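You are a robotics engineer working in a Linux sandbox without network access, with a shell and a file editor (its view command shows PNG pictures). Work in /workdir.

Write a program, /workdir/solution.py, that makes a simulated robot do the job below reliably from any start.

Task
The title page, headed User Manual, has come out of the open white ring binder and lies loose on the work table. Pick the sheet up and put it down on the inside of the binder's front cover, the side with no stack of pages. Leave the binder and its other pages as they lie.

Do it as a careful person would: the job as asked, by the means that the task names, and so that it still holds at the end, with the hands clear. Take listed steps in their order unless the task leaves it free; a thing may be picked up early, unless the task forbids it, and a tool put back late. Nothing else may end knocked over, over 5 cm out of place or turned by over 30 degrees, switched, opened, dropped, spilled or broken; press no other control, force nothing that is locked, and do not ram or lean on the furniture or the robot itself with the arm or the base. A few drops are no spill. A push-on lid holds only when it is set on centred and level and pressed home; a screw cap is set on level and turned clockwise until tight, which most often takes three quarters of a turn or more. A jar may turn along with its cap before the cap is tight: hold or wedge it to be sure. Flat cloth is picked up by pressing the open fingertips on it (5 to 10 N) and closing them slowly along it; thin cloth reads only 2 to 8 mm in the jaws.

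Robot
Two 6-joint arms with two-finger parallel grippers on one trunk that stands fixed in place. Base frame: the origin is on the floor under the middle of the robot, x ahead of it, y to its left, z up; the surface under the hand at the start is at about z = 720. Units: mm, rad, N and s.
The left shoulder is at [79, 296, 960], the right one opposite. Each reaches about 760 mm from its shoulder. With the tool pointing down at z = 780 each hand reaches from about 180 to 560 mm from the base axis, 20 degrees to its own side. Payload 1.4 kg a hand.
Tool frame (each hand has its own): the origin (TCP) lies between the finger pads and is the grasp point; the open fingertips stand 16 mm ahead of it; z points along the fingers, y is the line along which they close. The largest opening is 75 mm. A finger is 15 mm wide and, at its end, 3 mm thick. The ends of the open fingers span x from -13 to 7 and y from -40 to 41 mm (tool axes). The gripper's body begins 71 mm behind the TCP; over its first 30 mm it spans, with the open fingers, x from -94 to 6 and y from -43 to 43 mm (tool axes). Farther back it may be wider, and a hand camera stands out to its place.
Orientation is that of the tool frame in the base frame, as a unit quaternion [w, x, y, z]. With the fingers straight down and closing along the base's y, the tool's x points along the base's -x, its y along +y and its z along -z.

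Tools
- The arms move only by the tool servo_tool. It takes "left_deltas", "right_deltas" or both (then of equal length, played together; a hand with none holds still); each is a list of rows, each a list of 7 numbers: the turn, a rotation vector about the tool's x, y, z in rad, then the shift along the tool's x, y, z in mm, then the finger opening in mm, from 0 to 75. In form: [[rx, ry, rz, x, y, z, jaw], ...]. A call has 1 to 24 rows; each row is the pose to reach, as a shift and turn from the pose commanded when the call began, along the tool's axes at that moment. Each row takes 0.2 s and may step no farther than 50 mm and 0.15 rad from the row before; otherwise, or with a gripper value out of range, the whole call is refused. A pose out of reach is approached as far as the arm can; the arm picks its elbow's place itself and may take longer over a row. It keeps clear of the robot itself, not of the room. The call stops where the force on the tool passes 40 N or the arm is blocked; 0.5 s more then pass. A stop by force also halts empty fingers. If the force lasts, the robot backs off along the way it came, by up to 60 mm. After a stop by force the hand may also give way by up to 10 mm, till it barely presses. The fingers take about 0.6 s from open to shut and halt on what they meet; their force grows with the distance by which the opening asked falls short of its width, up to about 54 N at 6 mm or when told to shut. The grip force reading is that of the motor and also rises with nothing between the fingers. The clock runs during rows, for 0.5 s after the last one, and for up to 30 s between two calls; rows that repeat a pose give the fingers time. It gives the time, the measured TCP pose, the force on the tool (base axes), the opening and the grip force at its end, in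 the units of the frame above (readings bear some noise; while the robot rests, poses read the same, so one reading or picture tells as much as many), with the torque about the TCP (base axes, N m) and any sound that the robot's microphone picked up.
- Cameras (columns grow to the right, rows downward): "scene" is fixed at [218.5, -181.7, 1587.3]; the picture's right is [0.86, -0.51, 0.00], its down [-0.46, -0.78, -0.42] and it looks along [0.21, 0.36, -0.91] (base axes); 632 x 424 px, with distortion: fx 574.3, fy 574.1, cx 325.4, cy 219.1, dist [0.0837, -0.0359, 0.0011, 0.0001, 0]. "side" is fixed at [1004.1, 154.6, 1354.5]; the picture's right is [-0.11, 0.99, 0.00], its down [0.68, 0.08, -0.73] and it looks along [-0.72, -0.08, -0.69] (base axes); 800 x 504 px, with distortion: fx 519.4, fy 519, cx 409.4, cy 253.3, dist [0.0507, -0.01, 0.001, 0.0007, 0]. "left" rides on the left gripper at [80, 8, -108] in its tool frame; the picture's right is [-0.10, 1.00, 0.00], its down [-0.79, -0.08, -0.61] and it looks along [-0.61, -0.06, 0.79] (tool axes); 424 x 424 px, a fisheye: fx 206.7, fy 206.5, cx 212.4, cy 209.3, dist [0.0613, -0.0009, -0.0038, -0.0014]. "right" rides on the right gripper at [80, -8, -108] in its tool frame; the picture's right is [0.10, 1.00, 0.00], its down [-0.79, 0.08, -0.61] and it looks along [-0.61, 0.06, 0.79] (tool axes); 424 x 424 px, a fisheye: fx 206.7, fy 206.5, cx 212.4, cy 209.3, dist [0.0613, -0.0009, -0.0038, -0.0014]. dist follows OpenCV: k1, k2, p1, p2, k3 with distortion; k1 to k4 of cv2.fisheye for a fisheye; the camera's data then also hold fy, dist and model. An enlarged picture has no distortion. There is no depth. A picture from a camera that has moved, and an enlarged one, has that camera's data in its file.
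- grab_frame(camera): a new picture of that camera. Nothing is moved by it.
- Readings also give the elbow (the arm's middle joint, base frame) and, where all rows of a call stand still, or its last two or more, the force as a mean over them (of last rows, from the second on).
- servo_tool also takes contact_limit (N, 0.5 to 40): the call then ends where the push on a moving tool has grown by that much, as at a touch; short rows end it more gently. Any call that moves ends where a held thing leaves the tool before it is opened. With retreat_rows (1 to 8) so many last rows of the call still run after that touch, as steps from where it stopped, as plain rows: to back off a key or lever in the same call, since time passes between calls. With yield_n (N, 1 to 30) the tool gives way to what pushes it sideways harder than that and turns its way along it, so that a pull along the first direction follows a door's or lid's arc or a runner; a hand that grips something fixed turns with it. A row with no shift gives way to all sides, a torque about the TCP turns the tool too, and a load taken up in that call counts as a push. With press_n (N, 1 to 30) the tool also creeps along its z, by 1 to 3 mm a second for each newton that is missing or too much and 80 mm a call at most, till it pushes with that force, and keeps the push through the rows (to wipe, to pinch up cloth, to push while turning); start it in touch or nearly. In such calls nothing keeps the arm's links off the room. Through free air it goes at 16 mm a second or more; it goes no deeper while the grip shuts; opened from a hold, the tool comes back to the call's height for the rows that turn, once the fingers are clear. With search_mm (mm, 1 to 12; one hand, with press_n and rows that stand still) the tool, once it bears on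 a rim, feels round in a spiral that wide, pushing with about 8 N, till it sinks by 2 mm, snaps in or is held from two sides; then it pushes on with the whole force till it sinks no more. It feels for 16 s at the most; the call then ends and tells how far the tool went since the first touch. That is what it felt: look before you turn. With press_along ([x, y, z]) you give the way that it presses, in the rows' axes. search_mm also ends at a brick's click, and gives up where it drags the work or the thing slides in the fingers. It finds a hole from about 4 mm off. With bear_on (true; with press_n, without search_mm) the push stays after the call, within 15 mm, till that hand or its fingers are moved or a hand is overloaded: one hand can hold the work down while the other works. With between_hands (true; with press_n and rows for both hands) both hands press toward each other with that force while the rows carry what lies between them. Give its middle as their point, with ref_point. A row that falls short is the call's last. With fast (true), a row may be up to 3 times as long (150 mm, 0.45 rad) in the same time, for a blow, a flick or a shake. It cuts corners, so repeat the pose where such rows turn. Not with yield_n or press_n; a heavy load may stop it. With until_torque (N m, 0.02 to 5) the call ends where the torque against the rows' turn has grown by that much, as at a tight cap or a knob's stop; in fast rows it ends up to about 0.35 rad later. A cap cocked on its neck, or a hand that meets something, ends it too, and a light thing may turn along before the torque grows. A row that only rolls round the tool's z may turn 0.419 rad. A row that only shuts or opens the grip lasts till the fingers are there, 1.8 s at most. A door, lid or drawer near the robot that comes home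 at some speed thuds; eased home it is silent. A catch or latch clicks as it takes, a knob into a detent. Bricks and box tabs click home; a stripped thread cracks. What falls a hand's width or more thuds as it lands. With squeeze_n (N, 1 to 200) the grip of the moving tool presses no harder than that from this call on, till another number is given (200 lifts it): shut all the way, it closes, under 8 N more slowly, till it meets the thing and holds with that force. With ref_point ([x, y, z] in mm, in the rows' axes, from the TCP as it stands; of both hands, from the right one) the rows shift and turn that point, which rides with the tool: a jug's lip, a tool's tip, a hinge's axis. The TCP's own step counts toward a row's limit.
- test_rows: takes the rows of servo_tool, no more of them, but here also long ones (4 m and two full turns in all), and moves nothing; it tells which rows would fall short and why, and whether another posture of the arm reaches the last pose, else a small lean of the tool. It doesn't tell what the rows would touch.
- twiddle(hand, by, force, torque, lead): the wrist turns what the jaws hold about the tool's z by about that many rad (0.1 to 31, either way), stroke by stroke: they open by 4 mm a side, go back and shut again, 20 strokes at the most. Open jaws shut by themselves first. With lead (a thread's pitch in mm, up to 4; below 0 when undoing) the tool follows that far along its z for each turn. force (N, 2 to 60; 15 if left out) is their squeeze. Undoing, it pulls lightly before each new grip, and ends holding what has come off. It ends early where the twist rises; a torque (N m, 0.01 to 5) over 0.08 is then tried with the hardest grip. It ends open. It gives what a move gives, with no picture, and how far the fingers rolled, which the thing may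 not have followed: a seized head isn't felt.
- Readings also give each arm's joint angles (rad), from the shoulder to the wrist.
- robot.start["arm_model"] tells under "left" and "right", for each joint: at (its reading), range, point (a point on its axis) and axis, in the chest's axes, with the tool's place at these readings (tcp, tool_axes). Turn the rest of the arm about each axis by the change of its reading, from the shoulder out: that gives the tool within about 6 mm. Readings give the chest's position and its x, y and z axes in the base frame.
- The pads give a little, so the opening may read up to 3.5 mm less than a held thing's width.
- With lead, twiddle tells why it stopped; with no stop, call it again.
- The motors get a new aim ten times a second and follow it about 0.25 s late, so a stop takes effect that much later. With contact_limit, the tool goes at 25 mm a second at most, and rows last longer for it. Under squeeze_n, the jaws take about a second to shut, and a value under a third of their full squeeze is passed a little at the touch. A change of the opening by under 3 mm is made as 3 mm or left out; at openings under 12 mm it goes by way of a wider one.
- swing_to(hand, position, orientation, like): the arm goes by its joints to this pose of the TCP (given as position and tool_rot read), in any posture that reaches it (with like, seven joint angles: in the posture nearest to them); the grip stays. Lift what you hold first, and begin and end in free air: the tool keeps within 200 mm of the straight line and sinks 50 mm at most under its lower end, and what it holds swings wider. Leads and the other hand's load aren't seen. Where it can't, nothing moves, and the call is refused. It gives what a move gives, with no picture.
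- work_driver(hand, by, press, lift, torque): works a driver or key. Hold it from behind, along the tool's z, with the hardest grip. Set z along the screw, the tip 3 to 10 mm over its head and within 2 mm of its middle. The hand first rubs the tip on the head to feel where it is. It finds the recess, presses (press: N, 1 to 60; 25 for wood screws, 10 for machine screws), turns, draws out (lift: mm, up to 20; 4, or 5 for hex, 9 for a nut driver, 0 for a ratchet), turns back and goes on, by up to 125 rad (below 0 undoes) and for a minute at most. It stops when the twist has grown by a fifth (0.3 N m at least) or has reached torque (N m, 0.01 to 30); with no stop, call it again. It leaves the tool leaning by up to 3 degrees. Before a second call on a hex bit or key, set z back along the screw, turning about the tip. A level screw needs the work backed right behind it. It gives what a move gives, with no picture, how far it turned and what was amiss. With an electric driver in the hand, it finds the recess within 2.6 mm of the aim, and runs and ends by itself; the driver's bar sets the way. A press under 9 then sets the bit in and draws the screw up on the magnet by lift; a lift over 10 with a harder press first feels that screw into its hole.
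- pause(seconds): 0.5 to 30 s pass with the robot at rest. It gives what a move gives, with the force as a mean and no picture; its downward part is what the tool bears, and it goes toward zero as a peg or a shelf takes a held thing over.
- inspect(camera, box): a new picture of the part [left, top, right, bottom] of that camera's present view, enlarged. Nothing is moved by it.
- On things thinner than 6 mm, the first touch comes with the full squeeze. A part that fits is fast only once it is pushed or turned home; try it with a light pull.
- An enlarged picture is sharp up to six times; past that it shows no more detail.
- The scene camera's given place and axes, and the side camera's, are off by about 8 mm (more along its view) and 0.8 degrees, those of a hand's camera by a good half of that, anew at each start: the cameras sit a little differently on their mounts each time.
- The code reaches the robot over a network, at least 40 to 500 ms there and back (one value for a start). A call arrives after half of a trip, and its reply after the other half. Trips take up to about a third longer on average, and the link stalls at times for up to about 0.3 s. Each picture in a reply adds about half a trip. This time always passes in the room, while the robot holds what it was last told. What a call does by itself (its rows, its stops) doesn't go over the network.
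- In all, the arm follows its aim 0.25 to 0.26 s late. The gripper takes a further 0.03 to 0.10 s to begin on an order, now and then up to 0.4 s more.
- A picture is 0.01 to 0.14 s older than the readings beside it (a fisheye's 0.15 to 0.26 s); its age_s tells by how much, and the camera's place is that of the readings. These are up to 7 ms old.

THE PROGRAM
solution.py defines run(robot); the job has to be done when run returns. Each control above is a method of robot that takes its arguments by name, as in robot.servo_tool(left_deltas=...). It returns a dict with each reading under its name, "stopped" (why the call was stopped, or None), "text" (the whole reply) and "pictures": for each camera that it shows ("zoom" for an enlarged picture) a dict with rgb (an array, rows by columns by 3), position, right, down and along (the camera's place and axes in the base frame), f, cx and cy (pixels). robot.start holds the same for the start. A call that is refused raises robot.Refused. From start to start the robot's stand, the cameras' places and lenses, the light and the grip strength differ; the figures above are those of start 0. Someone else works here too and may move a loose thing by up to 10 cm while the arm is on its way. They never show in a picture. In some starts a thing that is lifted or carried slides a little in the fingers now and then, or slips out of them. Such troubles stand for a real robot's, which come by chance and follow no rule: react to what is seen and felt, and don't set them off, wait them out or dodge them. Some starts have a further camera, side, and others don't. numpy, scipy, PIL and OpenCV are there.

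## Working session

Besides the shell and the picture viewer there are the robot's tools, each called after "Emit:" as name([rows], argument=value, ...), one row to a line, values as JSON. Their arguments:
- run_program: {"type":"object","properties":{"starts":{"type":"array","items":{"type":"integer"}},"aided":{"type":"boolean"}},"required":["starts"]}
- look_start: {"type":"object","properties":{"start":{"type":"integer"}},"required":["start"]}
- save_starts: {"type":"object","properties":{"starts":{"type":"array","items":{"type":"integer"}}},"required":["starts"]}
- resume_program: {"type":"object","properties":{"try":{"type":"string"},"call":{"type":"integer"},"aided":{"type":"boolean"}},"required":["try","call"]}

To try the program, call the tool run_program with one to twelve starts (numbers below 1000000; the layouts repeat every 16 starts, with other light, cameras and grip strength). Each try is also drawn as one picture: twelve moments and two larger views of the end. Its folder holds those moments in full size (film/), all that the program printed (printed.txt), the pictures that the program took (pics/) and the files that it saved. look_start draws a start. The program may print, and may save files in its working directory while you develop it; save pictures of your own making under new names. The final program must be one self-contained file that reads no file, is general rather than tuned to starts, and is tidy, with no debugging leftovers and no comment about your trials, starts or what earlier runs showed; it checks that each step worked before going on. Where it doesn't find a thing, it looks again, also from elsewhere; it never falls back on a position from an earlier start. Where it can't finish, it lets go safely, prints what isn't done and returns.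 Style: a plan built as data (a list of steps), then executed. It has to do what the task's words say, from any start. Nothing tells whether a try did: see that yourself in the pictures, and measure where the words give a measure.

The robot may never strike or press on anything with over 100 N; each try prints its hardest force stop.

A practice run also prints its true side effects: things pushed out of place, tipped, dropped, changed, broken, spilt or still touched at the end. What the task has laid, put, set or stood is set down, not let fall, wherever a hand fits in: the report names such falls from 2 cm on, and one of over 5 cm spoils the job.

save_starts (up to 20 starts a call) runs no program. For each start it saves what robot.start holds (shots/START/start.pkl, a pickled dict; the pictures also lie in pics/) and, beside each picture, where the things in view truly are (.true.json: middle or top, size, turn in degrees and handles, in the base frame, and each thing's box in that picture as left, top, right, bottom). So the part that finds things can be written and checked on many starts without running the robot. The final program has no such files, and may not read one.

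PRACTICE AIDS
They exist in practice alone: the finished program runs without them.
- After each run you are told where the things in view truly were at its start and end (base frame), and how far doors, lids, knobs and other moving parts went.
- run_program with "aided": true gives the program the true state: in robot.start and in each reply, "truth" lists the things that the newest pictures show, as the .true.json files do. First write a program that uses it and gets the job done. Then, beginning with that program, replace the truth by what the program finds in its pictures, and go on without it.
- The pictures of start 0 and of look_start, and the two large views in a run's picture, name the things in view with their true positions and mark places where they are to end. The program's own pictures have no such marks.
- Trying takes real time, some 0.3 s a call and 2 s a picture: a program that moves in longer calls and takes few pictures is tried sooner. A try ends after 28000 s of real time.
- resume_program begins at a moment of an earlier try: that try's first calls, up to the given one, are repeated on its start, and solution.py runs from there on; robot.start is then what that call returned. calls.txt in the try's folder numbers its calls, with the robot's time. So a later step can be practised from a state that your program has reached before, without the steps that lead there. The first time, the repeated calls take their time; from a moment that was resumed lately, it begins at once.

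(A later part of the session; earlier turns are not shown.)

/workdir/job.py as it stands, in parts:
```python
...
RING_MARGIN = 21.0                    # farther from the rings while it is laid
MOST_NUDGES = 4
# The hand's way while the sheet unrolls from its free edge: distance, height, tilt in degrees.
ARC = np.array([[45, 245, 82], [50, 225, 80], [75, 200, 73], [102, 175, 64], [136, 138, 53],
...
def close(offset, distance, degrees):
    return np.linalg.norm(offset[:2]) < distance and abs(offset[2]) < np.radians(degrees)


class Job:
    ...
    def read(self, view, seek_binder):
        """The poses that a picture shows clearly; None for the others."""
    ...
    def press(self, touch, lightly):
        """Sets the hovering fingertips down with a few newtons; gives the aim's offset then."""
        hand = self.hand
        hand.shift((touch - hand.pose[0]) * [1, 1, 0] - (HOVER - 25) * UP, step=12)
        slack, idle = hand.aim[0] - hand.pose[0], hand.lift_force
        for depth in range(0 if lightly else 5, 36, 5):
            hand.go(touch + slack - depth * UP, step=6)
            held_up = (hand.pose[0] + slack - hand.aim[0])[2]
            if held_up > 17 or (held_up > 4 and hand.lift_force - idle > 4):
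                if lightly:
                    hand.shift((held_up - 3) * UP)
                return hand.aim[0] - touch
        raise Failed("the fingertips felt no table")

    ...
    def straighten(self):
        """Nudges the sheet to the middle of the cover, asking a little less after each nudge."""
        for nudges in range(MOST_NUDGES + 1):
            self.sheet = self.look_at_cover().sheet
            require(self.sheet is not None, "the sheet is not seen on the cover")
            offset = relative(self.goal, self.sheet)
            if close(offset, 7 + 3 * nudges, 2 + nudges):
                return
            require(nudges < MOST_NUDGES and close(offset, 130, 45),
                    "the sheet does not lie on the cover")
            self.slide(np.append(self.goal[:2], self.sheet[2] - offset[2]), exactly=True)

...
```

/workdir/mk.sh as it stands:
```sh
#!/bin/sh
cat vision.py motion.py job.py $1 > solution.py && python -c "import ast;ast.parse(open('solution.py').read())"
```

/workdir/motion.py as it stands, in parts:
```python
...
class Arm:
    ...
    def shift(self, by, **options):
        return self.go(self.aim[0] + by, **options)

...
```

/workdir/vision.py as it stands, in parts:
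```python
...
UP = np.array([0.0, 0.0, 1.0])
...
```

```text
truly, at the start (base frame, mm): user manual page middle [701.0, 218.0, 720.0], its own corners [[552.0, 303.0, 720.0], [574.0, 88.0, 720.0], [851.0, 117.0, 720.0], [829.0, 332.0, 720.0]], 100% lying open; open front cover of the binder top [338.0, 168.0, 723.0], turned 96.0 degrees; binder ring half middle [351.0, 33.0, 743.0], turned to -0.0 degrees (shut 0.0, open 20.0); ring lever middle [204.0, 29.0, 731.0], turned to -0.0 degrees (shut 0.0, open 40.0); binder ring half middle [349.0, 54.0, 743.0], turned to -0.0 degrees (shut 0.0, open 20.0); important information page middle [359.0, -58.0, 727.0], its own corners [[211.0, 29.0, 732.0], [231.0, -186.0, 725.0], [509.0, -161.0, 725.0], [489.0, 54.0, 732.0]], 100% lying open; setting up page middle [361.0, -57.0, 726.0], its own corners [[212.0, 28.0, 731.0], [233.0, -187.0, 725.0], [511.0, -159.0, 725.0], [490.0, 56.0, 731.0]], 100% lying open; service record page middle [359.0, -57.0, 725.0], its own corners [[211.0, 30.0, 731.0], [231.0, -185.0, 724.0], [509.0, -160.0, 724.0], [489.0, 55.0, 730.0]], 100% lying open; fault log page middle [359.0, -57.0, 725.0], its own corners [[211.0, 30.0, 729.0], [231.0, -185.0, 724.0], [509.0, -160.0, 724.0], [489.0, 55.0, 729.0]], 100% lying open; spare parts page middle [361.0, -57.0, 725.0], its own corners [[212.0, 28.0, 730.0], [234.0, -187.0, 724.0], [512.0, -158.0, 724.0], [490.0, 57.0, 730.0]], 100% lying open; warranty page middle [360.0, -57.0, 724.0], its own corners [[212.0, 29.0, 729.0], [232.0, -186.0, 723.0], [510.0, -159.0, 723.0], [489.0, 56.0, 729.0]], 100% lying open; binder back cover middle [364.0, -99.0, 721.0], turned to 0.0 degrees (shut 97.0, open 0.0); ring binder middle [350.0, 44.0, 724.0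], turned 96.0 degrees; binder front cover middle [337.0, 186.0, 721.0], turned to 0.0 degrees (shut 97.0, open 0.0); ring lever middle [497.0, 58.0, 731.0], turned to -0.0 degrees (shut 0.0, open 40.0)
truly, at the end (base frame, mm): user manual page middle [337.0, 190.0, 723.0], its own corners [[191.0, 279.0, 723.0], [207.0, 64.0, 723.0], [485.0, 85.0, 723.0], [469.0, 300.0, 723.0]], 100% lying open; open front cover of the binder top [338.0, 168.0, 723.0], turned 96.0 degrees; binder front cover middle [337.0, 186.0, 721.0], turned to 0.0 degrees (shut 97.0, open 0.0); binder ring half middle [349.0, 54.0, 743.0], turned to -0.0 degrees (shut 0.0, open 20.0); eraser middle [500.0, -500.0, 726.0], turned 90.0 degrees; binder ring half middle [351.0, 33.0, 743.0], turned to -0.0 degrees (shut 0.0, open 20.0); ring binder middle [350.0, 44.0, 724.0], turned 96.0 degrees; ring lever middle [497.0, 58.0, 731.0], turned to -0.0 degrees (shut 0.0, open 40.0); ring lever middle [204.0, 29.0, 731.0], turned to -0.0 degrees (shut 0.0, open 40.0); binder back cover middle [364.0, -99.0, 721.0], turned to 0.0 degrees (shut 97.0, open 0.0); important information page middle [359.0, -58.0, 727.0], its own corners [[211.0, 29.0, 732.0], [231.0, -185.0, 727.0], [508.0, -161.0, 728.0], [489.0, 54.0, 732.0]], 100% lying open; setting up page middle [361.0, -57.0, 727.0], its own corners [[212.0, 28.0, 731.0], [233.0, -187.0, 726.0], [511.0, -159.0, 728.0], [490.0, 56.0, 732.0]], 100% lying open; service record page middle [359.0, -57.0, 726.0], its own corners [[212.0, 30.0, 731.0], [231.0, -185.0, 725.0], [509.0, -160.0, 728.0], [489.0, 55.0, 730.0]], 100% lying open
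truly, parts that move: binder ring half turns from 0 (shut) to 20 (open) degrees: -0 at the start, -0 to -0 on the way, -0 at the end; ring lever turns from 0 (shut) to 40 (open) degrees: -0 at the start, -0 to -0 on the way, -0 at the end; binder ring half turns from 0 (shut) to 20 (open) degrees: -0 at the start, -0 to -0 on the way, -0 at the end; binder back cover turns from 97 (shut) to 0 (open) degrees: 0 at the start, 0 to 0 on the way, 0 at the end; binder front cover turns from 97 (shut) to 0 (open) degrees: 0 at the start, 0 to 0 on the way, 0 at the end; ring lever turns from 0 (shut) to 40 (open) degrees: -0 at the start, -0 to -0 on the way, -0 at the end; ring lever turns from 0 (shut) to 40 (open) degrees: -0 at the start, -0 to -0 on the way, -0 at the end; pen button slides from 0 (shut) to 6 (open) mm: -0 at the start, -0 to -0 on the way, -0 at the end
The title page lies on the inside of the front cover.

start 718281: the program ran to its end; ended at 160 s after 108 calls; force stops 0; side effects: none; picture: runs/025_start718281/film.png
truly, at the start (base frame, mm): user manual page middle [651.0, 168.0, 720.0], its own corners [[502.0, 253.0, 720.0], [524.0, 38.0, 720.0], [801.0, 67.0, 720.0], [779.0, 282.0, 720.0]], 100% lying open; open front cover of the binder top [288.0, 118.0, 723.0], turned 96.0 degrees; binder ring half middle [301.0, -17.0, 743.0], turned to -0.0 degrees (shut 0.0, open 20.0); binder ring half middle [299.0, 4.0, 743.0], turned to -0.0 degrees (shut 0.0, open 20.0); ring binder middle [300.0, -6.0, 724.0], turned 96.0 degrees; important information page middle [309.0, -108.0, 727.0], its own corners [[161.0, -21.0, 732.0], [181.0, -236.0, 725.0], [459.0, -211.0, 725.0], [439.0, 4.0, 732.0]], 100% lying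 open; setting up page middle [311.0, -107.0, 726.0], its own corners [[162.0, -22.0, 731.0], [183.0, -237.0, 725.0], [461.0, -209.0, 725.0], [440.0, 6.0, 731.0]], 100% lying open; service record page middle [309.0, -107.0, 725.0], its own corners [[162.0, -20.0, 731.0], [181.0, -235.0, 724.0], [459.0, -210.0, 724.0], [439.0, 5.0, 730.0]], 100% lying open; spare parts page middle [311.0, -107.0, 725.0], its own corners [[162.0, -22.0, 730.0], [184.0, -237.0, 724.0], [462.0, -208.0, 724.0], [440.0, 7.0, 730.0]], 100% lying open; fault log page middle [310.0, -107.0, 725.0], its own corners [[161.0, -20.0, 729.0], [181.0, -235.0, 724.0], [459.0, -210.0, 724.0], [439.0, 5.0, 729.0]], 100% lying open; binder back cover middle [314.0, -149.0, 721.0], turned to 0.0 degrees (shut 97.0, open 0.0); ring lever middle [447.0, 8.0, 731.0], turned to -0.0 degrees (shut 0.0, open 40.0); ring lever middle [154.0, -21.0, 731.0], turned to -0.0 degrees (shut 0.0, open 40.0); binder front cover middle [287.0, 136.0, 721.0], turned to 0.0 degrees (shut 97.0, open 0.0); ballpoint pen middle [588.0, -205.0, 725.0], turned 41.0 degrees; pen button middle [634.0, -162.0, 725.0], slid to -0.0 (shut 0.0, open 6.0)
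truly, at the end (base frame, mm): user manual page middle [287.0, 141.0, 723.0], its own corners [[143.0, 235.0, 723.0], [153.0, 19.0, 723.0], [431.0, 31.0, 723.0], [422.0, 247.0, 723.0]], 100% lying open; open front cover of the binder top [288.0, 118.0, 723.0], turned 96.0 degrees; binder front cover middle [287.0, 136.0, 721.0], turned to 0.0 degrees (shut 97.0, open 0.0); eraser middle [450.0, -550.0, 726.0], turned 90.0 degrees; binder back cover middle [314.0, -149.0, 721.0], turned to 0.0 degrees (shut 97.0, open 0.0); important information page middle [309.0, -108.0, 727.0], its own corners [[161.0, -21.0, 732.0], [181.0, -236.0, 726.0], [458.0, -211.0, 725.0], [439.0, 4.0, 732.0]], 100% lying open; setting up page middle [311.0, -107.0, 726.0], its own corners [[162.0, -22.0, 731.0], [183.0, -237.0, 725.0], [461.0, -209.0, 725.0], [440.0, 6.0, 732.0]], 100% lying open; service record page middle [309.0, -107.0, 726.0], its own corners [[162.0, -20.0, 731.0], [181.0, -235.0, 724.0], [459.0, -210.0, 724.0], [439.0, 5.0, 730.0]], 100% lying open; binder ring half middle [299.0, 4.0, 743.0], turned to -0.0 degrees (shut 0.0, open 20.0); fault log page middle [310.0, -107.0, 725.0], its own corners [[161.0, -20.0, 729.0], [181.0, -235.0, 724.0], [459.0, -210.0, 724.0], [439.0, 5.0, 729.0]], 100% lying open; spare parts page middle [311.0, -107.0, 725.0], its own corners [[162.0, -22.0, 730.0], [184.0, -236.0, 724.0], [462.0, -208.0, 724.0], [440.0, 7.0, 730.0]], 100% lying open; binder ring half middle [301.0, -17.0, 743.0], turned to -0.0 degrees (shut 0.0, open 20.0); ring binder middle [300.0, -6.0, 724.0], turned 96.0 degrees; ring lever middle [447.0, 8.0, 731.0], turned to -0.0 degrees (shut 0.0, open 40.0); highlighter middle [605.0, -550.0, 728.0], turned 90.0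 degrees
truly, parts that move: binder ring half turns from 0 (shut) to 20 (open) degrees: -0 at the start, -0 to -0 on the way, -0 at the end; binder ring half turns from 0 (shut) to 20 (open) degrees: -0 at the start, -0 to -0 on the way, -0 at the end; binder back cover turns from 97 (shut) to 0 (open) degrees: 0 at the start, 0 to 0 on the way, 0 at the end; ring lever turns from 0 (shut) to 40 (open) degrees: -0 at the start, -0 to -0 on the way, -0 at the end; ring lever turns from 0 (shut) to 40 (open) degrees: -0 at the start, -0 to -0 on the way, -0 at the end; binder front cover turns from 97 (shut) to 0 (open) degrees: 0 at the start, 0 to 0 on the way, 0 at the end; pen button slides from 0 (shut) to 6 (open) mm: -0 at the start, -0 to -0 on the way, -0 at the end; ring lever turns from 0 (shut) to 40 (open) degrees: -0 at the start, -0 to -0 on the way, -0 at the end
The title page lies on the inside of the front cover.

start 777001: the program ran to its end; ended at 405 s after 262 calls; force stops 0; side effects: none; picture: runs/025_start777001/film.png
truly, at the start (base frame, mm): user manual page middle [651.0, 168.0, 720.0], its own corners [[502.0, 253.0, 720.0], [524.0, 38.0, 720.0], [801.0, 67.0, 720.0], [779.0, 282.0, 720.0]], 100% lying open; open front cover of the binder top [288.0, 118.0, 723.0], turned 96.0 degrees; binder ring half middle [301.0, -17.0, 743.0], turned to -0.0 degrees (shut 0.0, open 20.0); binder ring half middle [299.0, 4.0, 743.0], turned to -0.0 degrees (shut 0.0, open 20.0); ring binder middle [300.0, -7.0, 724.0], turned 96.0 degrees; important information page middle [309.0, -108.0, 727.0], its own corners [[161.0, -21.0, 732.0], [181.0, -236.0, 725.0], [458.0, -211.0, 725.0], [439.0, 4.0, 732.0]], 100%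 lying open; setting up page middle [311.0, -108.0, 726.0], its own corners [[162.0, -22.0, 731.0], [183.0, -237.0, 725.0], [461.0, -209.0, 725.0], [440.0, 6.0, 731.0]], 100% lying open; daily checks page middle [310.0, -107.0, 726.0], its own corners [[162.0, -22.0, 731.0], [183.0, -236.0, 724.0], [460.0, -209.0, 724.0], [440.0, 5.0, 731.0]], 100% lying open; service record page middle [309.0, -107.0, 725.0], its own corners [[161.0, -21.0, 731.0], [181.0, -235.0, 724.0], [459.0, -210.0, 724.0], [439.0, 5.0, 730.0]], 100% lying open; spare parts page middle [311.0, -107.0, 725.0], its own corners [[162.0, -22.0, 730.0], [184.0, -237.0, 724.0], [462.0, -208.0, 724.0], [440.0, 6.0, 730.0]], 100% lying open; fault log page middle [309.0, -107.0, 725.0], its own corners [[161.0, -21.0, 729.0], [181.0, -235.0, 724.0], [459.0, -210.0, 724.0], [439.0, 5.0, 729.0]], 100% lying open; warranty page middle [310.0, -107.0, 724.0], its own corners [[162.0, -21.0, 729.0], [182.0, -236.0, 723.0], [460.0, -209.0, 723.0], [439.0, 6.0, 729.0]], 100% lying open; binder back cover middle [314.0, -149.0, 721.0], turned to 0.0 degrees (shut 97.0, open 0.0); ring lever middle [447.0, 8.0, 731.0], turned to -0.0 degrees (shut 0.0, open 40.0); ring lever middle [154.0, -21.0, 731.0], turned to -0.0 degrees (shut 0.0, open 40.0); binder front cover middle [287.0, 136.0, 721.0], turned to 0.0 degrees (shut 97.0, open 0.0)
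truly, at the end (base frame, mm): user manual page middle [300.0, 151.0, 724.0], its own corners [[154.0, 240.0, 723.0], [170.0, 25.0, 723.0], [448.0, 46.0, 723.0], [432.0, 261.0, 723.0]], 100% lying open; open front cover of the binder top [299.0, 133.0, 723.0], turned 93.0 degrees; binder front cover middle [298.0, 151.0, 721.0], turned to 0.0 degrees (shut 97.0, open 0.0); eraser middle [450.0, -550.0, 726.0], turned 90.0 degrees; binder back cover middle [314.0, -134.0, 721.0], turned to 0.0 degrees (shut 97.0, open 0.0); binder ring half middle [305.0, 19.0, 743.0], turned to -0.0 degrees (shut 0.0, open 20.0); binder ring half middle [306.0, -2.0, 743.0], turned to -0.0 degrees (shut 0.0, open 20.0); ring binder middle [306.0, 9.0, 724.0], turned 93.0 degrees; important information page middle [311.0, -93.0, 727.0], its own corners [[166.0, 1.0, 731.0], [177.0, -215.0, 726.0], [455.0, -202.0, 725.0], [445.0, 14.0, 731.0]], 100% lying open; setting up page middle [312.0, -93.0, 726.0], its own corners [[167.0, -1.0, 730.0], [179.0, -216.0, 725.0], [458.0, -200.0, 725.0], [445.0, 15.0, 731.0]], 100% lying open; service record page middle [311.0, -92.0, 725.0], its own corners [[166.0, 1.0, 730.0], [177.0, -215.0, 724.0], [456.0, -201.0, 724.0], [445.0, 14.0, 730.0]], 100% lying open; spare parts page middle [312.0, -92.0, 725.0], its own corners [[167.0, -1.0, 729.0], [180.0, -216.0, 724.0], [459.0, -199.0, 724.0], [446.0, 16.0, 730.0]], 100% lying open; warranty page middle [312.0, -92.0, 724.0], its own corners [[167.0, 0.0, 729.0], [179.0, -216.0, 723.0], [457.0, -200.0, 723.0], [445.0, 15.0, 729.0]], 100% lying open; ring lever middle [453.0, 17.0, 731.0], turned to -0.0 degrees (shut 0.0, open 40.0); ring lever middle [159.0, 0.0, 731.0], turned to -0.0 degrees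 (shut 0.0, open 40.0); highlighter middle [605.0, -550.0, 728.0], turned 90.0 degrees
truly, parts that move: binder ring half turns from 0 (shut) to 20 (open) degrees: -0 at the start, -0 to -0 on the way, -0 at the end; binder ring half turns from 0 (shut) to 20 (open) degrees: -0 at the start, -0 to -0 on the way, -0 at the end; binder back cover turns from 97 (shut) to 0 (open) degrees: 0 at the start, 0 to 0 on the way, 0 at the end; ring lever turns from 0 (shut) to 40 (open) degrees: -0 at the start, -0 to -0 on the way, -0 at the end; ring lever turns from 0 (shut) to 40 (open) degrees: -0 at the start, -0 to -0 on the way, -0 at the end; binder front cover turns from 97 (shut) to 0 (open) degrees: 0 at the start, 0 to 0 on the way, 0 at the end; ring lever turns from 0 (shut) to 40 (open) degrees: -0 at the start, -0 to -0 on the way, -0 at the end; pen button slides from 0 (shut) to 6 (open) mm: -0 at the start, -0 to -0 on the way, -0 at the end
Could not set it square on the cover: the sheet does not lie on the cover.
The title page lies on the inside of the front cover.

start 845107: the program ran to its end; ended at 158 s after 82 calls; force stops 0; side effects: none; picture: runs/025_start845107/film.png
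truly, at the start (base frame, mm): user manual page middle [751.0, 168.0, 720.0], its own corners [[602.0, 253.0, 720.0], [624.0, 38.0, 720.0], [901.0, 67.0, 720.0], [879.0, 282.0, 720.0]], 100% lying open; open front cover of the binder top [388.0, 118.0, 723.0], turned 96.0 degrees; binder ring half middle [401.0, -17.0, 743.0], turned to -0.0 degrees (shut 0.0, open 20.0); binder ring half middle [399.0, 4.0, 743.0], turned to -0.0 degrees (shut 0.0, open 20.0); ring lever middle [254.0, -21.0, 731.0], turned to -0.0 degrees (shut 0.0, open 40.0); important information page middle [409.0, -108.0, 727.0], its own corners [[261.0, -21.0, 732.0], [281.0, -236.0, 725.0], [558.0, -211.0, 725.0], [539.0, 4.0, 732.0]], 100% lying open; setting up page middle [411.0, -108.0, 726.0], its own corners [[262.0, -22.0, 731.0], [283.0, -237.0, 725.0], [561.0, -209.0, 725.0], [540.0, 6.0, 731.0]], 100% lying open; service record page middle [409.0, -107.0, 725.0], its own corners [[261.0, -21.0, 731.0], [281.0, -235.0, 724.0], [559.0, -210.0, 724.0], [539.0, 5.0, 730.0]], 100% lying open; daily checks page middle [410.0, -107.0, 726.0], its own corners [[262.0, -22.0, 731.0], [283.0, -236.0, 724.0], [560.0, -209.0, 724.0], [540.0, 5.0, 731.0]], 100% lying open; fault log page middle [409.0, -107.0, 725.0], its own corners [[261.0, -21.0, 729.0], [281.0, -235.0, 724.0], [559.0, -210.0, 724.0], [539.0, 5.0, 729.0]], 100% lying open; spare parts page middle [411.0, -107.0, 725.0], its own corners [[262.0, -22.0, 730.0], [284.0, -237.0, 724.0], [562.0, -208.0, 724.0], [540.0, 6.0, 730.0]], 100% lying open; warranty page middle [410.0, -107.0, 724.0], its own corners [[262.0, -21.0, 729.0], [282.0, -236.0, 723.0], [560.0, -209.0, 723.0], [539.0, 6.0, 729.0]], 100% lying open; ring binder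 middle [400.0, -7.0, 724.0], turned 96.0 degrees; binder back cover middle [414.0, -149.0, 721.0], turned to 0.0 degrees (shut 97.0, open 0.0); binder front cover middle [387.0, 136.0, 721.0], turned to 0.0 degrees (shut 97.0, open 0.0); ring lever middle [547.0, 8.0, 731.0], turned to -0.0 degrees (shut 0.0, open 40.0)
truly, at the end (base frame, mm): user manual page middle [388.0, 138.0, 723.0], its own corners [[239.0, 224.0, 723.0], [260.0, 9.0, 723.0], [538.0, 36.0, 723.0], [517.0, 251.0, 723.0]], 100% lying open; open front cover of the binder top [388.0, 118.0, 723.0], turned 96.0 degrees; binder front cover middle [387.0, 136.0, 721.0], turned to 0.0 degrees (shut 97.0, open 0.0); binder ring half middle [399.0, 4.0, 743.0], turned to -0.0 degrees (shut 0.0, open 20.0); binder back cover middle [414.0, -149.0, 721.0], turned to 0.0 degrees (shut 97.0, open 0.0); eraser middle [550.0, -550.0, 726.0], turned 90.0 degrees; binder ring half middle [401.0, -17.0, 743.0], turned to -0.0 degrees (shut 0.0, open 20.0); ring binder middle [400.0, -6.0, 724.0], turned 96.0 degrees; important information page middle [409.0, -108.0, 727.0], its own corners [[261.0, -21.0, 732.0], [281.0, -236.0, 725.0], [558.0, -211.0, 725.0], [539.0, 4.0, 732.0]], 100% lying open; setting up page middle [411.0, -108.0, 726.0], its own corners [[262.0, -22.0, 731.0], [283.0, -237.0, 725.0], [561.0, -209.0, 725.0], [540.0, 6.0, 731.0]], 100% lying open; service record page middle [409.0, -107.0, 725.0], its own corners [[261.0, -21.0, 731.0], [281.0, -235.0, 724.0], [559.0, -210.0, 724.0], [539.0, 5.0, 730.0]], 100% lying open; daily checks page middle [410.0, -107.0, 726.0], its own corners [[262.0, -22.0, 731.0], [283.0, -236.0, 724.0], [560.0, -209.0, 724.0], [540.0, 5.0, 731.0]], 100%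 lying open; fault log page middle [409.0, -107.0, 725.0], its own corners [[261.0, -21.0, 729.0], [281.0, -235.0, 724.0], [559.0, -210.0, 724.0], [539.0, 5.0, 729.0]], 100% lying open; spare parts page middle [411.0, -107.0, 725.0], its own corners [[262.0, -22.0, 730.0], [284.0, -237.0, 724.0], [562.0, -208.0, 724.0], [540.0, 6.0, 730.0]], 100% lying open; warranty page middle [410.0, -107.0, 724.0], its own corners [[262.0, -21.0, 729.0], [282.0, -236.0, 723.0], [560.0, -209.0, 723.0], [539.0, 6.0, 729.0]], 100% lying open; ring lever middle [254.0, -21.0, 731.0], turned to -0.0 degrees (shut 0.0, open 40.0)
truly, parts that move: binder ring half turns from 0 (shut) to 20 (open) degrees: -0 at the start, -0 to -0 on the way, -0 at the end; binder ring half turns from 0 (shut) to 20 (open) degrees: -0 at the start, -0 to -0 on the way, -0 at the end; ring lever turns from 0 (shut) to 40 (open) degrees: -0 at the start, -0 to -0 on the way, -0 at the end; binder back cover turns from 97 (shut) to 0 (open) degrees: 0 at the start, 0 to 0 on the way, 0 at the end; binder front cover turns from 97 (shut) to 0 (open) degrees: 0 at the start, 0 to 0 on the way, 0 at the end; ring lever turns from 0 (shut) to 40 (open) degrees: -0 at the start, -0 to -0 on the way, -0 at the end; ring lever turns from 0 (shut) to 40 (open) degrees: -0 at the start, -0 to -0 on the way, -0 at the end; pen button slides from 0 (shut) to 6 (open) mm: -0 at the start, -0 to -0 on the way, -0 at the end
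The title page lies on the inside of the front cover.

start 901234: the program ran to its end; ended at 159 s after 79 calls; force stops 0; side effects: none; picture: runs/025_start901234/film.png
truly, at the start (base frame, mm): user manual page middle [701.0, 218.0, 720.0], its own corners [[552.0, 303.0, 720.0], [574.0, 88.0, 720.0], [851.0, 117.0, 720.0], [829.0, 332.0, 720.0]], 100% lying open; open front cover of the binder top [338.0, 168.0, 723.0], turned 96.0 degrees; binder ring half middle [351.0, 33.0, 743.0], turned to -0.0 degrees (shut 0.0, open 20.0); binder ring half middle [349.0, 54.0, 743.0], turned to -0.0 degrees (shut 0.0, open 20.0); ring lever middle [204.0, 29.0, 731.0], turned to -0.0 degrees (shut 0.0, open 40.0); ring binder middle [350.0, 44.0, 724.0], turned 96.0 degrees; important information page middle [359.0, -58.0, 727.0], its own corners [[211.0, 29.0, 732.0], [231.0, -186.0, 725.0], [509.0, -161.0, 725.0], [489.0, 54.0, 732.0]], 100% lying open; setting up page middle [361.0, -57.0, 726.0], its own corners [[212.0, 28.0, 731.0], [233.0, -187.0, 725.0], [511.0, -159.0, 725.0], [490.0, 56.0, 731.0]], 100% lying open; service record page middle [359.0, -57.0, 725.0], its own corners [[211.0, 30.0, 731.0], [231.0, -185.0, 724.0], [509.0, -160.0, 724.0], [489.0, 55.0, 730.0]], 100% lying open; spare parts page middle [361.0, -57.0, 725.0], its own corners [[212.0, 28.0, 730.0], [234.0, -187.0, 724.0], [512.0, -158.0, 724.0], [490.0, 57.0, 730.0]], 100% lying open; warranty page middle [360.0, -57.0, 724.0], its own corners [[212.0, 29.0, 729.0], [232.0, -186.0, 723.0], [510.0, -159.0, 723.0], [489.0, 56.0, 729.0]], 100% lying open; binder back cover middle [364.0, -99.0, 721.0], turned to 0.0 degrees (shut 97.0, open 0.0); binder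 front cover middle [337.0, 186.0, 721.0], turned to 0.0 degrees (shut 97.0, open 0.0); ring lever middle [497.0, 58.0, 731.0], turned to -0.0 degrees (shut 0.0, open 40.0)
truly, at the end (base frame, mm): user manual page middle [338.0, 187.0, 723.0], its own corners [[189.0, 272.0, 723.0], [211.0, 57.0, 723.0], [488.0, 86.0, 723.0], [466.0, 300.0, 723.0]], 100% lying open; open front cover of the binder top [338.0, 168.0, 723.0], turned 96.0 degrees; binder front cover middle [337.0, 186.0, 721.0], turned to 0.0 degrees (shut 97.0, open 0.0); binder ring half middle [349.0, 54.0, 743.0], turned to -0.0 degrees (shut 0.0, open 20.0); eraser middle [500.0, -500.0, 726.0], turned 90.0 degrees; binder ring half middle [351.0, 33.0, 743.0], turned to -0.0 degrees (shut 0.0, open 20.0); ring binder middle [350.0, 44.0, 724.0], turned 96.0 degrees; ring lever middle [497.0, 58.0, 731.0], turned to -0.0 degrees (shut 0.0, open 40.0); ring lever middle [204.0, 29.0, 731.0], turned to -0.0 degrees (shut 0.0, open 40.0); binder back cover middle [364.0, -99.0, 721.0], turned to 0.0 degrees (shut 97.0, open 0.0)
truly, parts that move: binder ring half turns from 0 (shut) to 20 (open) degrees: -0 at the start, -0 to -0 on the way, -0 at the end; binder ring half turns from 0 (shut) to 20 (open) degrees: -0 at the start, -0 to -0 on the way, -0 at the end; ring lever turns from 0 (shut) to 40 (open) degrees: -0 at the start, -0 to -0 on the way, -0 at the end; binder back cover turns from 97 (shut) to 0 (open) degrees: 0 at the start, 0 to 0 on the way, 0 at the end; binder front cover turns from 97 (shut) to 0 (open) degrees: 0 at the start, 0 to 0 on the way, 0 at the end; ring lever turns from 0 (shut) to 40 (open) degrees: -0 at the start, -0 to -0 on the way, -0 at the end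; ring lever turns from 0 (shut) to 40 (open) degrees: -0 at the start, -0 to -0 on the way, -0 at the end; pen button slides from 0 (shut) to 6 (open) mm: -0 at the start, -0 to -0 on the way, -0 at the end
The title page lies on the inside of the front cover.

start 958003: the program ran to its end; ended at 167 s after 83 calls; force stops 0; side effects: none; picture: runs/025_start958003/film.png
truly, at the start (base frame, mm): user manual page middle [751.0, 168.0, 720.0], its own corners [[602.0, 253.0, 720.0], [624.0, 38.0, 720.0], [901.0, 67.0, 720.0], [879.0, 282.0, 720.0]], 100% lying open; open front cover of the binder top [388.0, 118.0, 723.0], turned 96.0 degrees; binder ring half middle [401.0, -17.0, 743.0], turned to -0.0 degrees (shut 0.0, open 20.0); binder ring half middle [399.0, 4.0, 743.0], turned to -0.0 degrees (shut 0.0, open 20.0); ring lever middle [254.0, -21.0, 731.0], turned to -0.0 degrees (shut 0.0, open 40.0); important information page middle [409.0, -108.0, 727.0], its own corners [[261.0, -21.0, 732.0], [281.0, -236.0, 725.0], [559.0, -211.0, 725.0], [539.0, 4.0, 732.0]], 100% lying open; setting up page middle [411.0, -107.0, 726.0], its own corners [[262.0, -22.0, 731.0], [283.0, -237.0, 725.0], [561.0, -209.0, 725.0], [540.0, 6.0, 731.0]], 100% lying open; service record page middle [409.0, -107.0, 725.0], its own corners [[262.0, -20.0, 731.0], [281.0, -235.0, 724.0], [559.0, -210.0, 724.0], [539.0, 5.0, 730.0]], 100% lying open; fault log page middle [410.0, -107.0, 725.0], its own corners [[261.0, -20.0, 729.0], [281.0, -235.0, 724.0], [559.0, -210.0, 724.0], [539.0, 5.0, 729.0]], 100% lying open; spare parts page middle [411.0, -107.0, 725.0], its own corners [[262.0, -22.0, 730.0], [284.0, -237.0, 724.0], [562.0, -208.0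, 724.0], [540.0, 7.0, 730.0]], 100% lying open; warranty page middle [410.0, -107.0, 724.0], its own corners [[262.0, -21.0, 729.0], [282.0, -236.0, 723.0], [560.0, -209.0, 723.0], [539.0, 6.0, 729.0]], 100% lying open; ring binder middle [400.0, -6.0, 724.0], turned 96.0 degrees; binder back cover middle [414.0, -149.0, 721.0], turned to 0.0 degrees (shut 97.0, open 0.0); binder front cover middle [387.0, 136.0, 721.0], turned to 0.0 degrees (shut 97.0, open 0.0); ring lever middle [547.0, 8.0, 731.0], turned to -0.0 degrees (shut 0.0, open 40.0); ballpoint pen middle [688.0, -205.0, 725.0], turned 41.0 degrees
truly, at the end (base frame, mm): user manual page middle [388.0, 135.0, 723.0], its own corners [[241.0, 222.0, 723.0], [259.0, 7.0, 723.0], [537.0, 31.0, 723.0], [518.0, 247.0, 723.0]], 100% lying open; open front cover of the binder top [388.0, 118.0, 723.0], turned 96.0 degrees; binder front cover middle [387.0, 136.0, 721.0], turned to 0.0 degrees (shut 97.0, open 0.0); binder ring half middle [399.0, 4.0, 743.0], turned to -0.0 degrees (shut 0.0, open 20.0); binder back cover middle [414.0, -149.0, 721.0], turned to 0.0 degrees (shut 97.0, open 0.0); eraser middle [550.0, -550.0, 726.0], turned 90.0 degrees; binder ring half middle [401.0, -17.0, 743.0], turned to -0.0 degrees (shut 0.0, open 20.0); ring binder middle [400.0, -6.0, 724.0], turned 96.0 degrees; important information page middle [409.0, -108.0, 727.0], its own corners [[261.0, -21.0, 731.0], [281.0, -236.0, 726.0], [559.0, -211.0, 725.0], [539.0, 4.0, 732.0]], 100% lying open; setting up page middle [411.0, -107.0, 726.0], its own corners [[262.0, -22.0, 731.0], [283.0, -237.0, 725.0], [561.0, -209.0, 725.0], [540.0, 6.0, 731.0]], 100% lying open; service record page middle [409.0, -107.0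, 725.0], its own corners [[261.0, -20.0, 731.0], [281.0, -235.0, 724.0], [559.0, -210.0, 724.0], [539.0, 5.0, 730.0]], 100% lying open; spare parts page middle [411.0, -107.0, 725.0], its own corners [[262.0, -22.0, 729.0], [284.0, -237.0, 724.0], [562.0, -208.0, 724.0], [540.0, 7.0, 730.0]], 100% lying open; warranty page middle [410.0, -107.0, 724.0], its own corners [[262.0, -21.0, 729.0], [282.0, -236.0, 723.0], [560.0, -209.0, 723.0], [539.0, 6.0, 729.0]], 100% lying open; ring lever middle [254.0, -21.0, 731.0], turned to -0.0 degrees (shut 0.0, open 40.0)
truly, parts that move: binder ring half turns from 0 (shut) to 20 (open) degrees: -0 at the start, -0 to -0 on the way, -0 at the end; binder ring half turns from 0 (shut) to 20 (open) degrees: -0 at the start, -0 to -0 on the way, -0 at the end; ring lever turns from 0 (shut) to 40 (open) degrees: -0 at the start, -0 to -0 on the way, -0 at the end; binder back cover turns from 97 (shut) to 0 (open) degrees: 0 at the start, 0 to 0 on the way, 0 at the end; binder front cover turns from 97 (shut) to 0 (open) degrees: 0 at the start, 0 to 0 on the way, 0 at the end; ring lever turns from 0 (shut) to 40 (open) degrees: -0 at the start, -0 to -0 on the way, -0 at the end; ring lever turns from 0 (shut) to 40 (open) degrees: -0 at the start, -0 to -0 on the way, -0 at the end; pen button slides from 0 (shut) to 6 (open) mm: -0 at the start, -0 to -0 on the way, -0 at the end
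The title page lies on the inside of the front cover.

start 999124: the program ran to its end; ended at 164 s after 89 calls; force stops 0; side effects: none; picture: runs/025_start999124/film.png
truly, at the start (base frame, mm): user manual page middle [701.0, 118.0, 720.0], its own corners [[552.0, 203.0, 720.0], [574.0, -12.0, 720.0], [851.0, 17.0, 720.0], [829.0, 232.0, 720.0]], 100% lying open; open front cover of the binder top [338.0, 68.0, 723.0], turned 96.0 degrees; binder ring half middle [351.0, -67.0, 743.0], turned to -0.0 degrees (shut 0.0, open 20.0); binder ring half middle [349.0, -46.0, 743.0], turned to -0.0 degrees (shut 0.0, open 20.0); ring binder middle [350.0, -57.0, 724.0], turned 96.0 degrees; important information page middle [359.0, -158.0, 727.0], its own corners [[211.0, -71.0, 732.0], [231.0, -286.0, 725.0], [508.0, -261.0, 725.0], [489.0, -46.0, 732.0]], 100% lying open; setting up page middle [361.0, -158.0, 726.0], its own corners [[212.0, -72.0, 731.0], [233.0, -287.0, 725.0], [511.0, -259.0, 725.0], [490.0, -44.0, 731.0]], 100% lying open; daily checks page middle [360.0, -157.0, 726.0], its own corners [[212.0, -72.0, 731.0], [233.0, -286.0, 724.0], [510.0, -259.0, 724.0], [490.0, -45.0, 731.0]], 100% lying open; service record page middle [359.0, -157.0, 725.0], its own corners [[211.0, -71.0, 731.0], [231.0, -285.0, 724.0], [509.0, -260.0, 724.0], [489.0, -45.0, 730.0]], 100% lying open; spare parts page middle [361.0, -157.0, 725.0], its own corners [[212.0, -72.0, 730.0], [234.0, -287.0, 724.0], [512.0, -258.0, 724.0], [490.0, -44.0, 730.0]], 100% lying open; fault log page middle [359.0, -157.0, 725.0], its own corners [[211.0, -71.0, 729.0], [231.0, -285.0, 724.0], [509.0, -260.0, 724.0], [489.0, -45.0, 729.0]], 100%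 lying open; ring lever middle [204.0, -71.0, 731.0], turned to -0.0 degrees (shut 0.0, open 40.0); binder back cover middle [364.0, -199.0, 721.0], turned to 0.0 degrees (shut 97.0, open 0.0); binder front cover middle [337.0, 86.0, 721.0], turned to 0.0 degrees (shut 97.0, open 0.0); ring lever middle [497.0, -42.0, 731.0], turned to -0.0 degrees (shut 0.0, open 40.0); ballpoint pen middle [638.0, -255.0, 725.0], turned 41.0 degrees
truly, at the end (base frame, mm): user manual page middle [338.0, 87.0, 723.0], its own corners [[188.0, 171.0, 723.0], [211.0, -43.0, 723.0], [489.0, -13.0, 723.0], [466.0, 201.0, 723.0]], 100% lying open; open front cover of the binder top [338.0, 68.0, 723.0], turned 96.0 degrees; binder front cover middle [337.0, 86.0, 721.0], turned to 0.0 degrees (shut 97.0, open 0.0); binder back cover middle [364.0, -199.0, 721.0], turned to 0.0 degrees (shut 97.0, open 0.0); important information page middle [359.0, -158.0, 727.0], its own corners [[211.0, -71.0, 731.0], [231.0, -286.0, 726.0], [508.0, -261.0, 725.0], [489.0, -46.0, 732.0]], 100% lying open; setting up page middle [361.0, -158.0, 726.0], its own corners [[212.0, -72.0, 731.0], [233.0, -287.0, 725.0], [511.0, -259.0, 725.0], [490.0, -44.0, 732.0]], 100% lying open; spare parts page middle [361.0, -157.0, 725.0], its own corners [[212.0, -72.0, 729.0], [234.0, -287.0, 724.0], [512.0, -258.0, 724.0], [490.0, -44.0, 730.0]], 100% lying open; eraser middle [500.0, -600.0, 726.0], turned 90.0 degrees; ring lever middle [204.0, -71.0, 731.0], turned to -0.0 degrees (shut 0.0, open 40.0); binder ring half middle [352.0, -67.0, 743.0], turned to -0.0 degrees (shut 0.0, open 20.0); binder ring half middle [349.0, -46.0, 743.0], turned to -0.0 degrees (shut 0.0, open 20.0)
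truly, parts that move: binder ring half turns from 0 (shut) to 20 (open) degrees: -0 at the start, -0 to -0 on the way, -0 at the end; binder ring half turns from 0 (shut) to 20 (open) degrees: -0 at the start, -0 to -0 on the way, -0 at the end; ring lever turns from 0 (shut) to 40 (open) degrees: -0 at the start, -0 to -0 on the way, -0 at the end; binder back cover turns from 97 (shut) to 0 (open) degrees: 0 at the start, 0 to 0 on the way, 0 at the end; binder front cover turns from 97 (shut) to 0 (open) degrees: 0 at the start, 0 to 0 on the way, 0 at the end; ring lever turns from 0 (shut) to 40 (open) degrees: -0 at the start, -0 to -0 on the way, -0 at the end; ring lever turns from 0 (shut) to 40 (open) degrees: -0 at the start, -0 to -0 on the way, -0 at the end; pen button slides from 0 (shut) to 6 (open) mm: -0 at the start, -0 to -0 on the way, -0 at the end
The title page lies on the inside of the front cover.
```

```bash
cd /workdir && python replay.py runs/025_start777001 | sed 's/along.*turn [-0-9.]*//' | cut -c1-150; echo; python replay.py runs/025_start204817 | sed 's/along.*turn [-0-9.]*//' | cut -c1-150 | tail -9
```

```text
006 [410.  85. 952.] B (298 -26 8.6) S (640 159 8.5) E None [2.3 1.1] -6.0 
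010 [450. 328. 953.] B (318 -20 8.5) S (659 164 8.7) E (543 524 1.7) [0.1 2.3] -4.0  rel (363 132 0.2)
014 [500. 202. 950.] B (307 -24 8.0) S (648 157 8.2) E (778 525 1.2) [2.  1.6] -6.0  rel (363 133 0.2)
017 [610. 173. 840.] B None S (648 154 8.5) E None [2.6 2.2] -6.0 
031 [481. 378. 947.] B (318 -19 8.3) S (593 391 42.2) E (645 529 1.3) [0.4 2.6] -4.0  rel (331 366 34.0)
034 [588. 381. 841.] B None S (598 384 41.6) E (663 523 1.0) [0.9 2.9] -6.0 
048 [453. 448. 943.] B (324 -14 8.1) S (550 474 47.5) E (354 526 1.5) [-0.3  2.1] -5.0  rel (293 450 39.3)
052 [320. 119. 954.] B (301 -20 8.2) S (528 471 47.6) E None [2.4 0.7] -7.0  rel (295 453 39.5)
056 [454. 442. 953.] B (323 -14 8.2) S (550 473 47.4) E (354 525 1.7) [-0.1  2.1] -5.0  rel (293 450 39.2)
091 [322. 117. 952.] B (301 -22 7.9) S (316 132 6.8) E None [2.1 0.8] -8.0  rel (36 151 -1.1)
094 [371. 136. 844.] B (301 -27 8.4) S (316 130 7.0) E None [2.1 1.3] -7.0  rel (38 153 -1.4)
116 [299. 111. 944.] B (299 -21 8.1) S (282 119 1.3) E None [2.3 0.4] -9.0  rel (3 142 -6.8)
119 [338. 119. 843.] B (298 -23 8.5) S (280 117 1.8) E None [2.5 1.1] -9.0  rel (3 142 -6.6)
137 [300. 112. 946.] B (299 -21 8.1) S (278 121 1.8) E None [2.4 0.5] -8.0  rel (-0 143 -6.3)
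139 [334. 116. 842.] B (297 -23 8.4) S (276 119 2.3) E None [2.6 1.2] -9.0  rel (-0 143 -6.1)
153 [298. 113. 945.] B (298 -21 8.2) S (276 122 1.9) E None [2.4 0.7] -8.0  rel (-2 144 -6.3)
155 [338. 123. 843.] B (299 -23 8.5) S (275 120 2.4) E None [2.5 1.2] -8.0  rel (-2 145 -6.1)
169 [297. 114. 945.] B (298 -21 8.2) S (275 122 2.0) E None [2.4 0.6] -8.0  rel (-3 145 -6.2)
172 [409.  83. 951.] B (299 -26 8.8) S (274 118 2.9) E None [2.2 1.2] -7.0  rel (-3 146 -5.9)
175 [287. 106. 949.] B (295 -18 8.3) S (271 125 2.3) E None [2.6 0.8] -8.0  rel (-2 145 -6.0)
178 [331. 162. 844.] B (305 -21 8.3) S (280 122 2.6) E None [2.3 1.1] -8.0  rel (-3 144 -5.7)
190 [331. 175. 945.] B (306 -14 6.2) S (309 159 4.3) E None [1.4 1. ] -8.0  rel (22 171 -1.8)
192 [339. 159. 844.] B (307 -12 6.6) S (310 158 4.5) E None [2.1 1. ] -8.0  rel (22 169 -2.0)
204 [347. 218. 946.] B (310 -4 5.6) S (352 206 10.1) E (650 529 1.1) [1.3 1.6] -5.0  rel (63 205 4.5)
207 [334. 299. 837.] B (319 2 6.1) S (363 211 10.4) E (583 536 2.7) [1.3 1.7] -6.0  rel (66 203 4.3)
218 [478. 383. 941.] B (325 -3 5.5) S (532 359 1.3) E (648 527 1.4) [0.2 1.6] -7.0  rel (241 341 -4.2)
220 [524. 355. 842.] B None S (528 356 1.1) E (712 525 1.4) [0.7 1.6] -5.0 
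230 [455. 446. 943.] B (330 2 5.8) S (553 469 45.7) E (358 524 2.1) [-0.3  1.6] -7.0  rel (270 442 39.9)
232 [547. 460. 839.] B None S (549 466 45.9) E None [1.  4.4] -4.0 
243 [452. 451. 942.] B (329 1 5.9) S (546 476 45.1) E (346 524 2.2) [-0.4  1.7] -6.0  rel (264 451 39.3)
246 [329. 130. 952.] B (305 -5 5.8) S (522 474 45.5) E None [2.3 1. ] -6.0  rel (264 455 39.7)
250 [452. 443. 953.] B (330 -0 5.9) S (546 475 45.3) E (350 522 1.7) [-0.6  1.4] -6.0  rel (263 451 39.3)
277 [332. 129. 951.] B (306 -8 5.4) S (316 148 4.6) E None [1.8 0.9] -7.0  rel (24 154 -0.8)
279 [358. 149. 843.] B (308 -10 5.7) S (317 147 4.7) E None [2.  1.2] -7.0  rel (25 155 -1.0)
300 [309. 123. 948.] B (305 -6 5.6) S (294 130 6.5) E None [2.2 0.5] -8.0  rel (1 136 0.9)

063 [570. 387. 842.] B None S (571 402 46.9) E (607 530 -1.7) [-0.   0.7] 6.0 
075 [451. 450. 942.] B (303 -3 5.2) S (544 480 45.1) E (348 533 -1.1) [-0.3 -0.6] 4.0  rel (285 459 39.8)
079 [308. 129. 949.] B (301 -11 5.6) S (542 477 45.4) E None [ 0.1 -0.7] 1.0  rel (287 462 39.8)
083 [455. 449. 954.] B (304 -4 5.5) S (543 481 45.2) E (352 534 -0.0) [-0.3 -0.3] 5.0  rel (285 460 39.7)
117 [307. 129. 950.] B (298 -12 5.7) S (322 143 7.0) E None [-0.2 -0.1] 2.0  rel (39 152 1.3)
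119 [375. 148. 844.] B (304 -13 5.5) S (325 142 7.3) E None [-0.2 -0.2] 3.0  rel (36 153 1.9)
142 [305. 121. 948.] B (296 -16 6.4) S (285 130 5.6) E None [-0.1 -0.7] 1.0  rel (5 147 -0.8)
145 [340. 136. 843.] B (298 -17 6.5) S (286 130 6.1) E None [-0.  -0.4] 3.0  rel (4 147 -0.4)
160 [304. 119. 945.] B (296 -16 6.5) S (279 124 4.4) E None [-0.  -0.7] 0.0  rel (-1 141 -2.1)
```

View /workdir/runs/025_start777001/film.png

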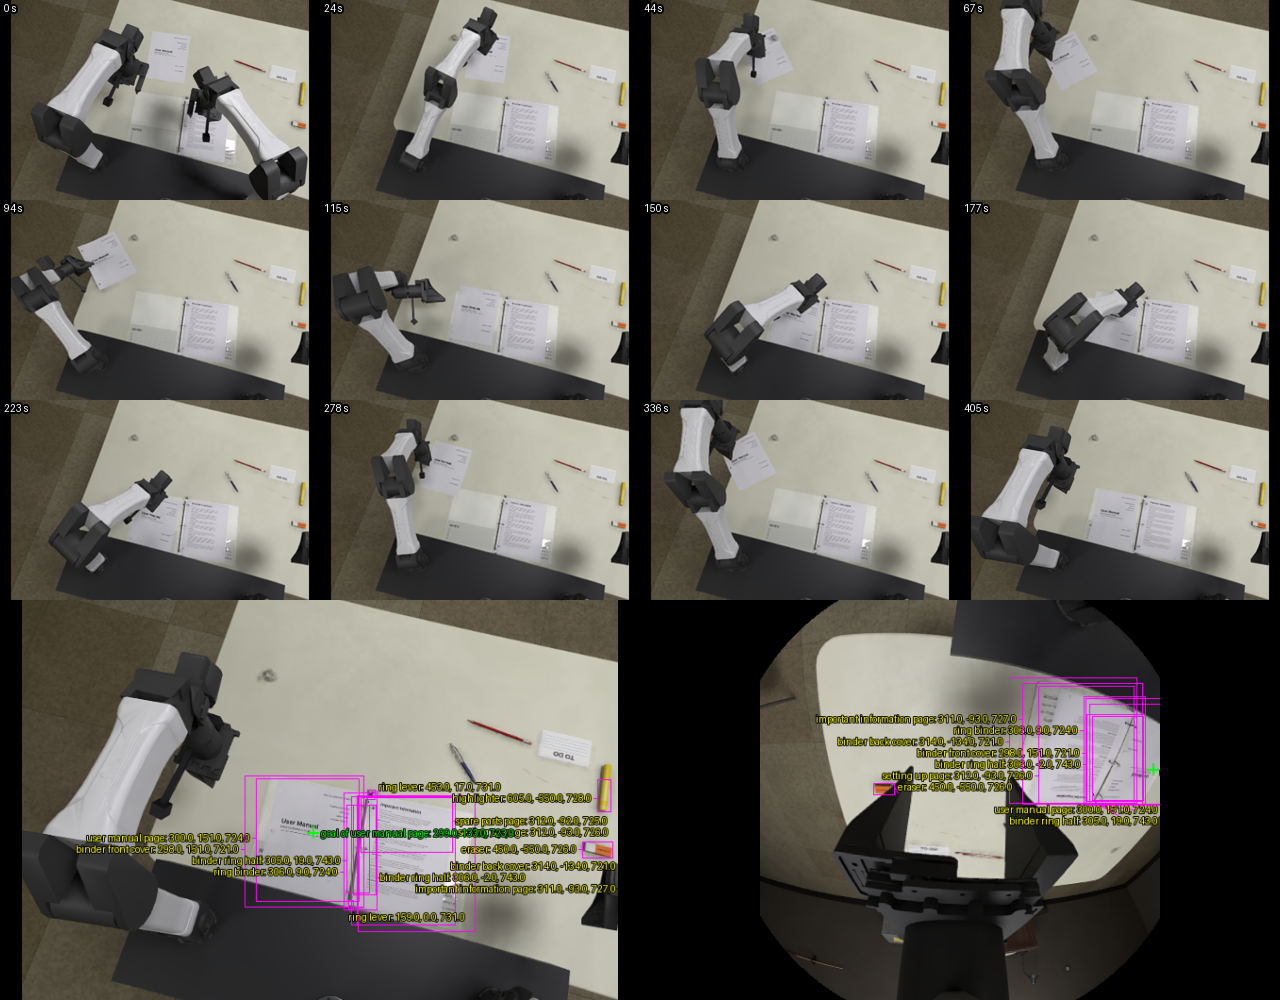

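```bash
cd /workdir && python - <<'EOF'
def sub(fn, pairs):
    s=open(fn).read()
    for a,b in pairs:
        assert s.count(a)==1,(fn,a,s.count(a))
        s=s.replace(a,b)
    open(fn,'w').write(s)
sub('job.py',[
('MOST_NUDGES = 4\n','MOST_NUDGES = 5\n'),
('close(offset, 7 + 3 * nudges, 2 + nudges)','close(offset, 7 + 3.5 * nudges, 2 + 2.5 * nudges)'),
('hand.shift((held_up - 3) * UP)','hand.shift((held_up - 1) * UP)'),
])
EOF
cat > nud.py <<'EOF'
import sys,glob,re
import numpy as np
for d in sorted(sum([glob.glob(f'runs/{p}_*') for p in sys.argv[1:]],[])):
    L=open(d+'/log.txt').read().split('\n')
    i=max(k for k,l in enumerate(L) if l.startswith('  let_go'))
    print(d[5:]); seen=False
    for l in L[i:]:
        m=re.match(r'LOOK \d+ look_at_cover B=\((.*?)\).*dB \((.*?)\).*truerel (.*)',l)
        if m:
            b=np.array(m[1].split(),float)-np.array(m[2].split(),float); seen=False
            print('   binder',b.round(1).tolist(),'sheet rel',m[3])
        m=re.match(r'  slide .*aim=\[.*, (\S+)\] off=(\[.*?\]) F=(\[.*?\])',l)
        if m and float(m[1])<750 and not seen:
            seen=True; print('      nudge off',m[2],'F',m[3])
EOF
python nud.py 022; ./mk.sh debug.py
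```

```text
022_start101
   binder [300.0, -6.0, 5.6] sheet rel (45 152 1.5)
      nudge off [18.0, -1.0, 8.0] F [4.0, 0.0, 5.0]
   binder [295.0, -11.0, 6.6] sheet rel (19 145 -2.0)
      nudge off [11.0, 1.0, 5.0] F [3.0, -0.0, 2.0]
   binder [294.0, -13.0, 6.6] sheet rel (3 140 -3.2)
      nudge off [6.0, 2.0, 8.0] F [1.0, 0.0, 6.0]
   binder [294.0, -13.0, 6.6] sheet rel (-1 138 -0.9)
022_start102
   binder [350.0, 43.0, 5.6] sheet rel (-0 151 -0.1)
      nudge off [1.0, 6.0, 7.0] F [-3.0, 3.0, 7.0]
   binder [350.0, 43.0, 5.6] sheet rel (1 140 -0.1)
```

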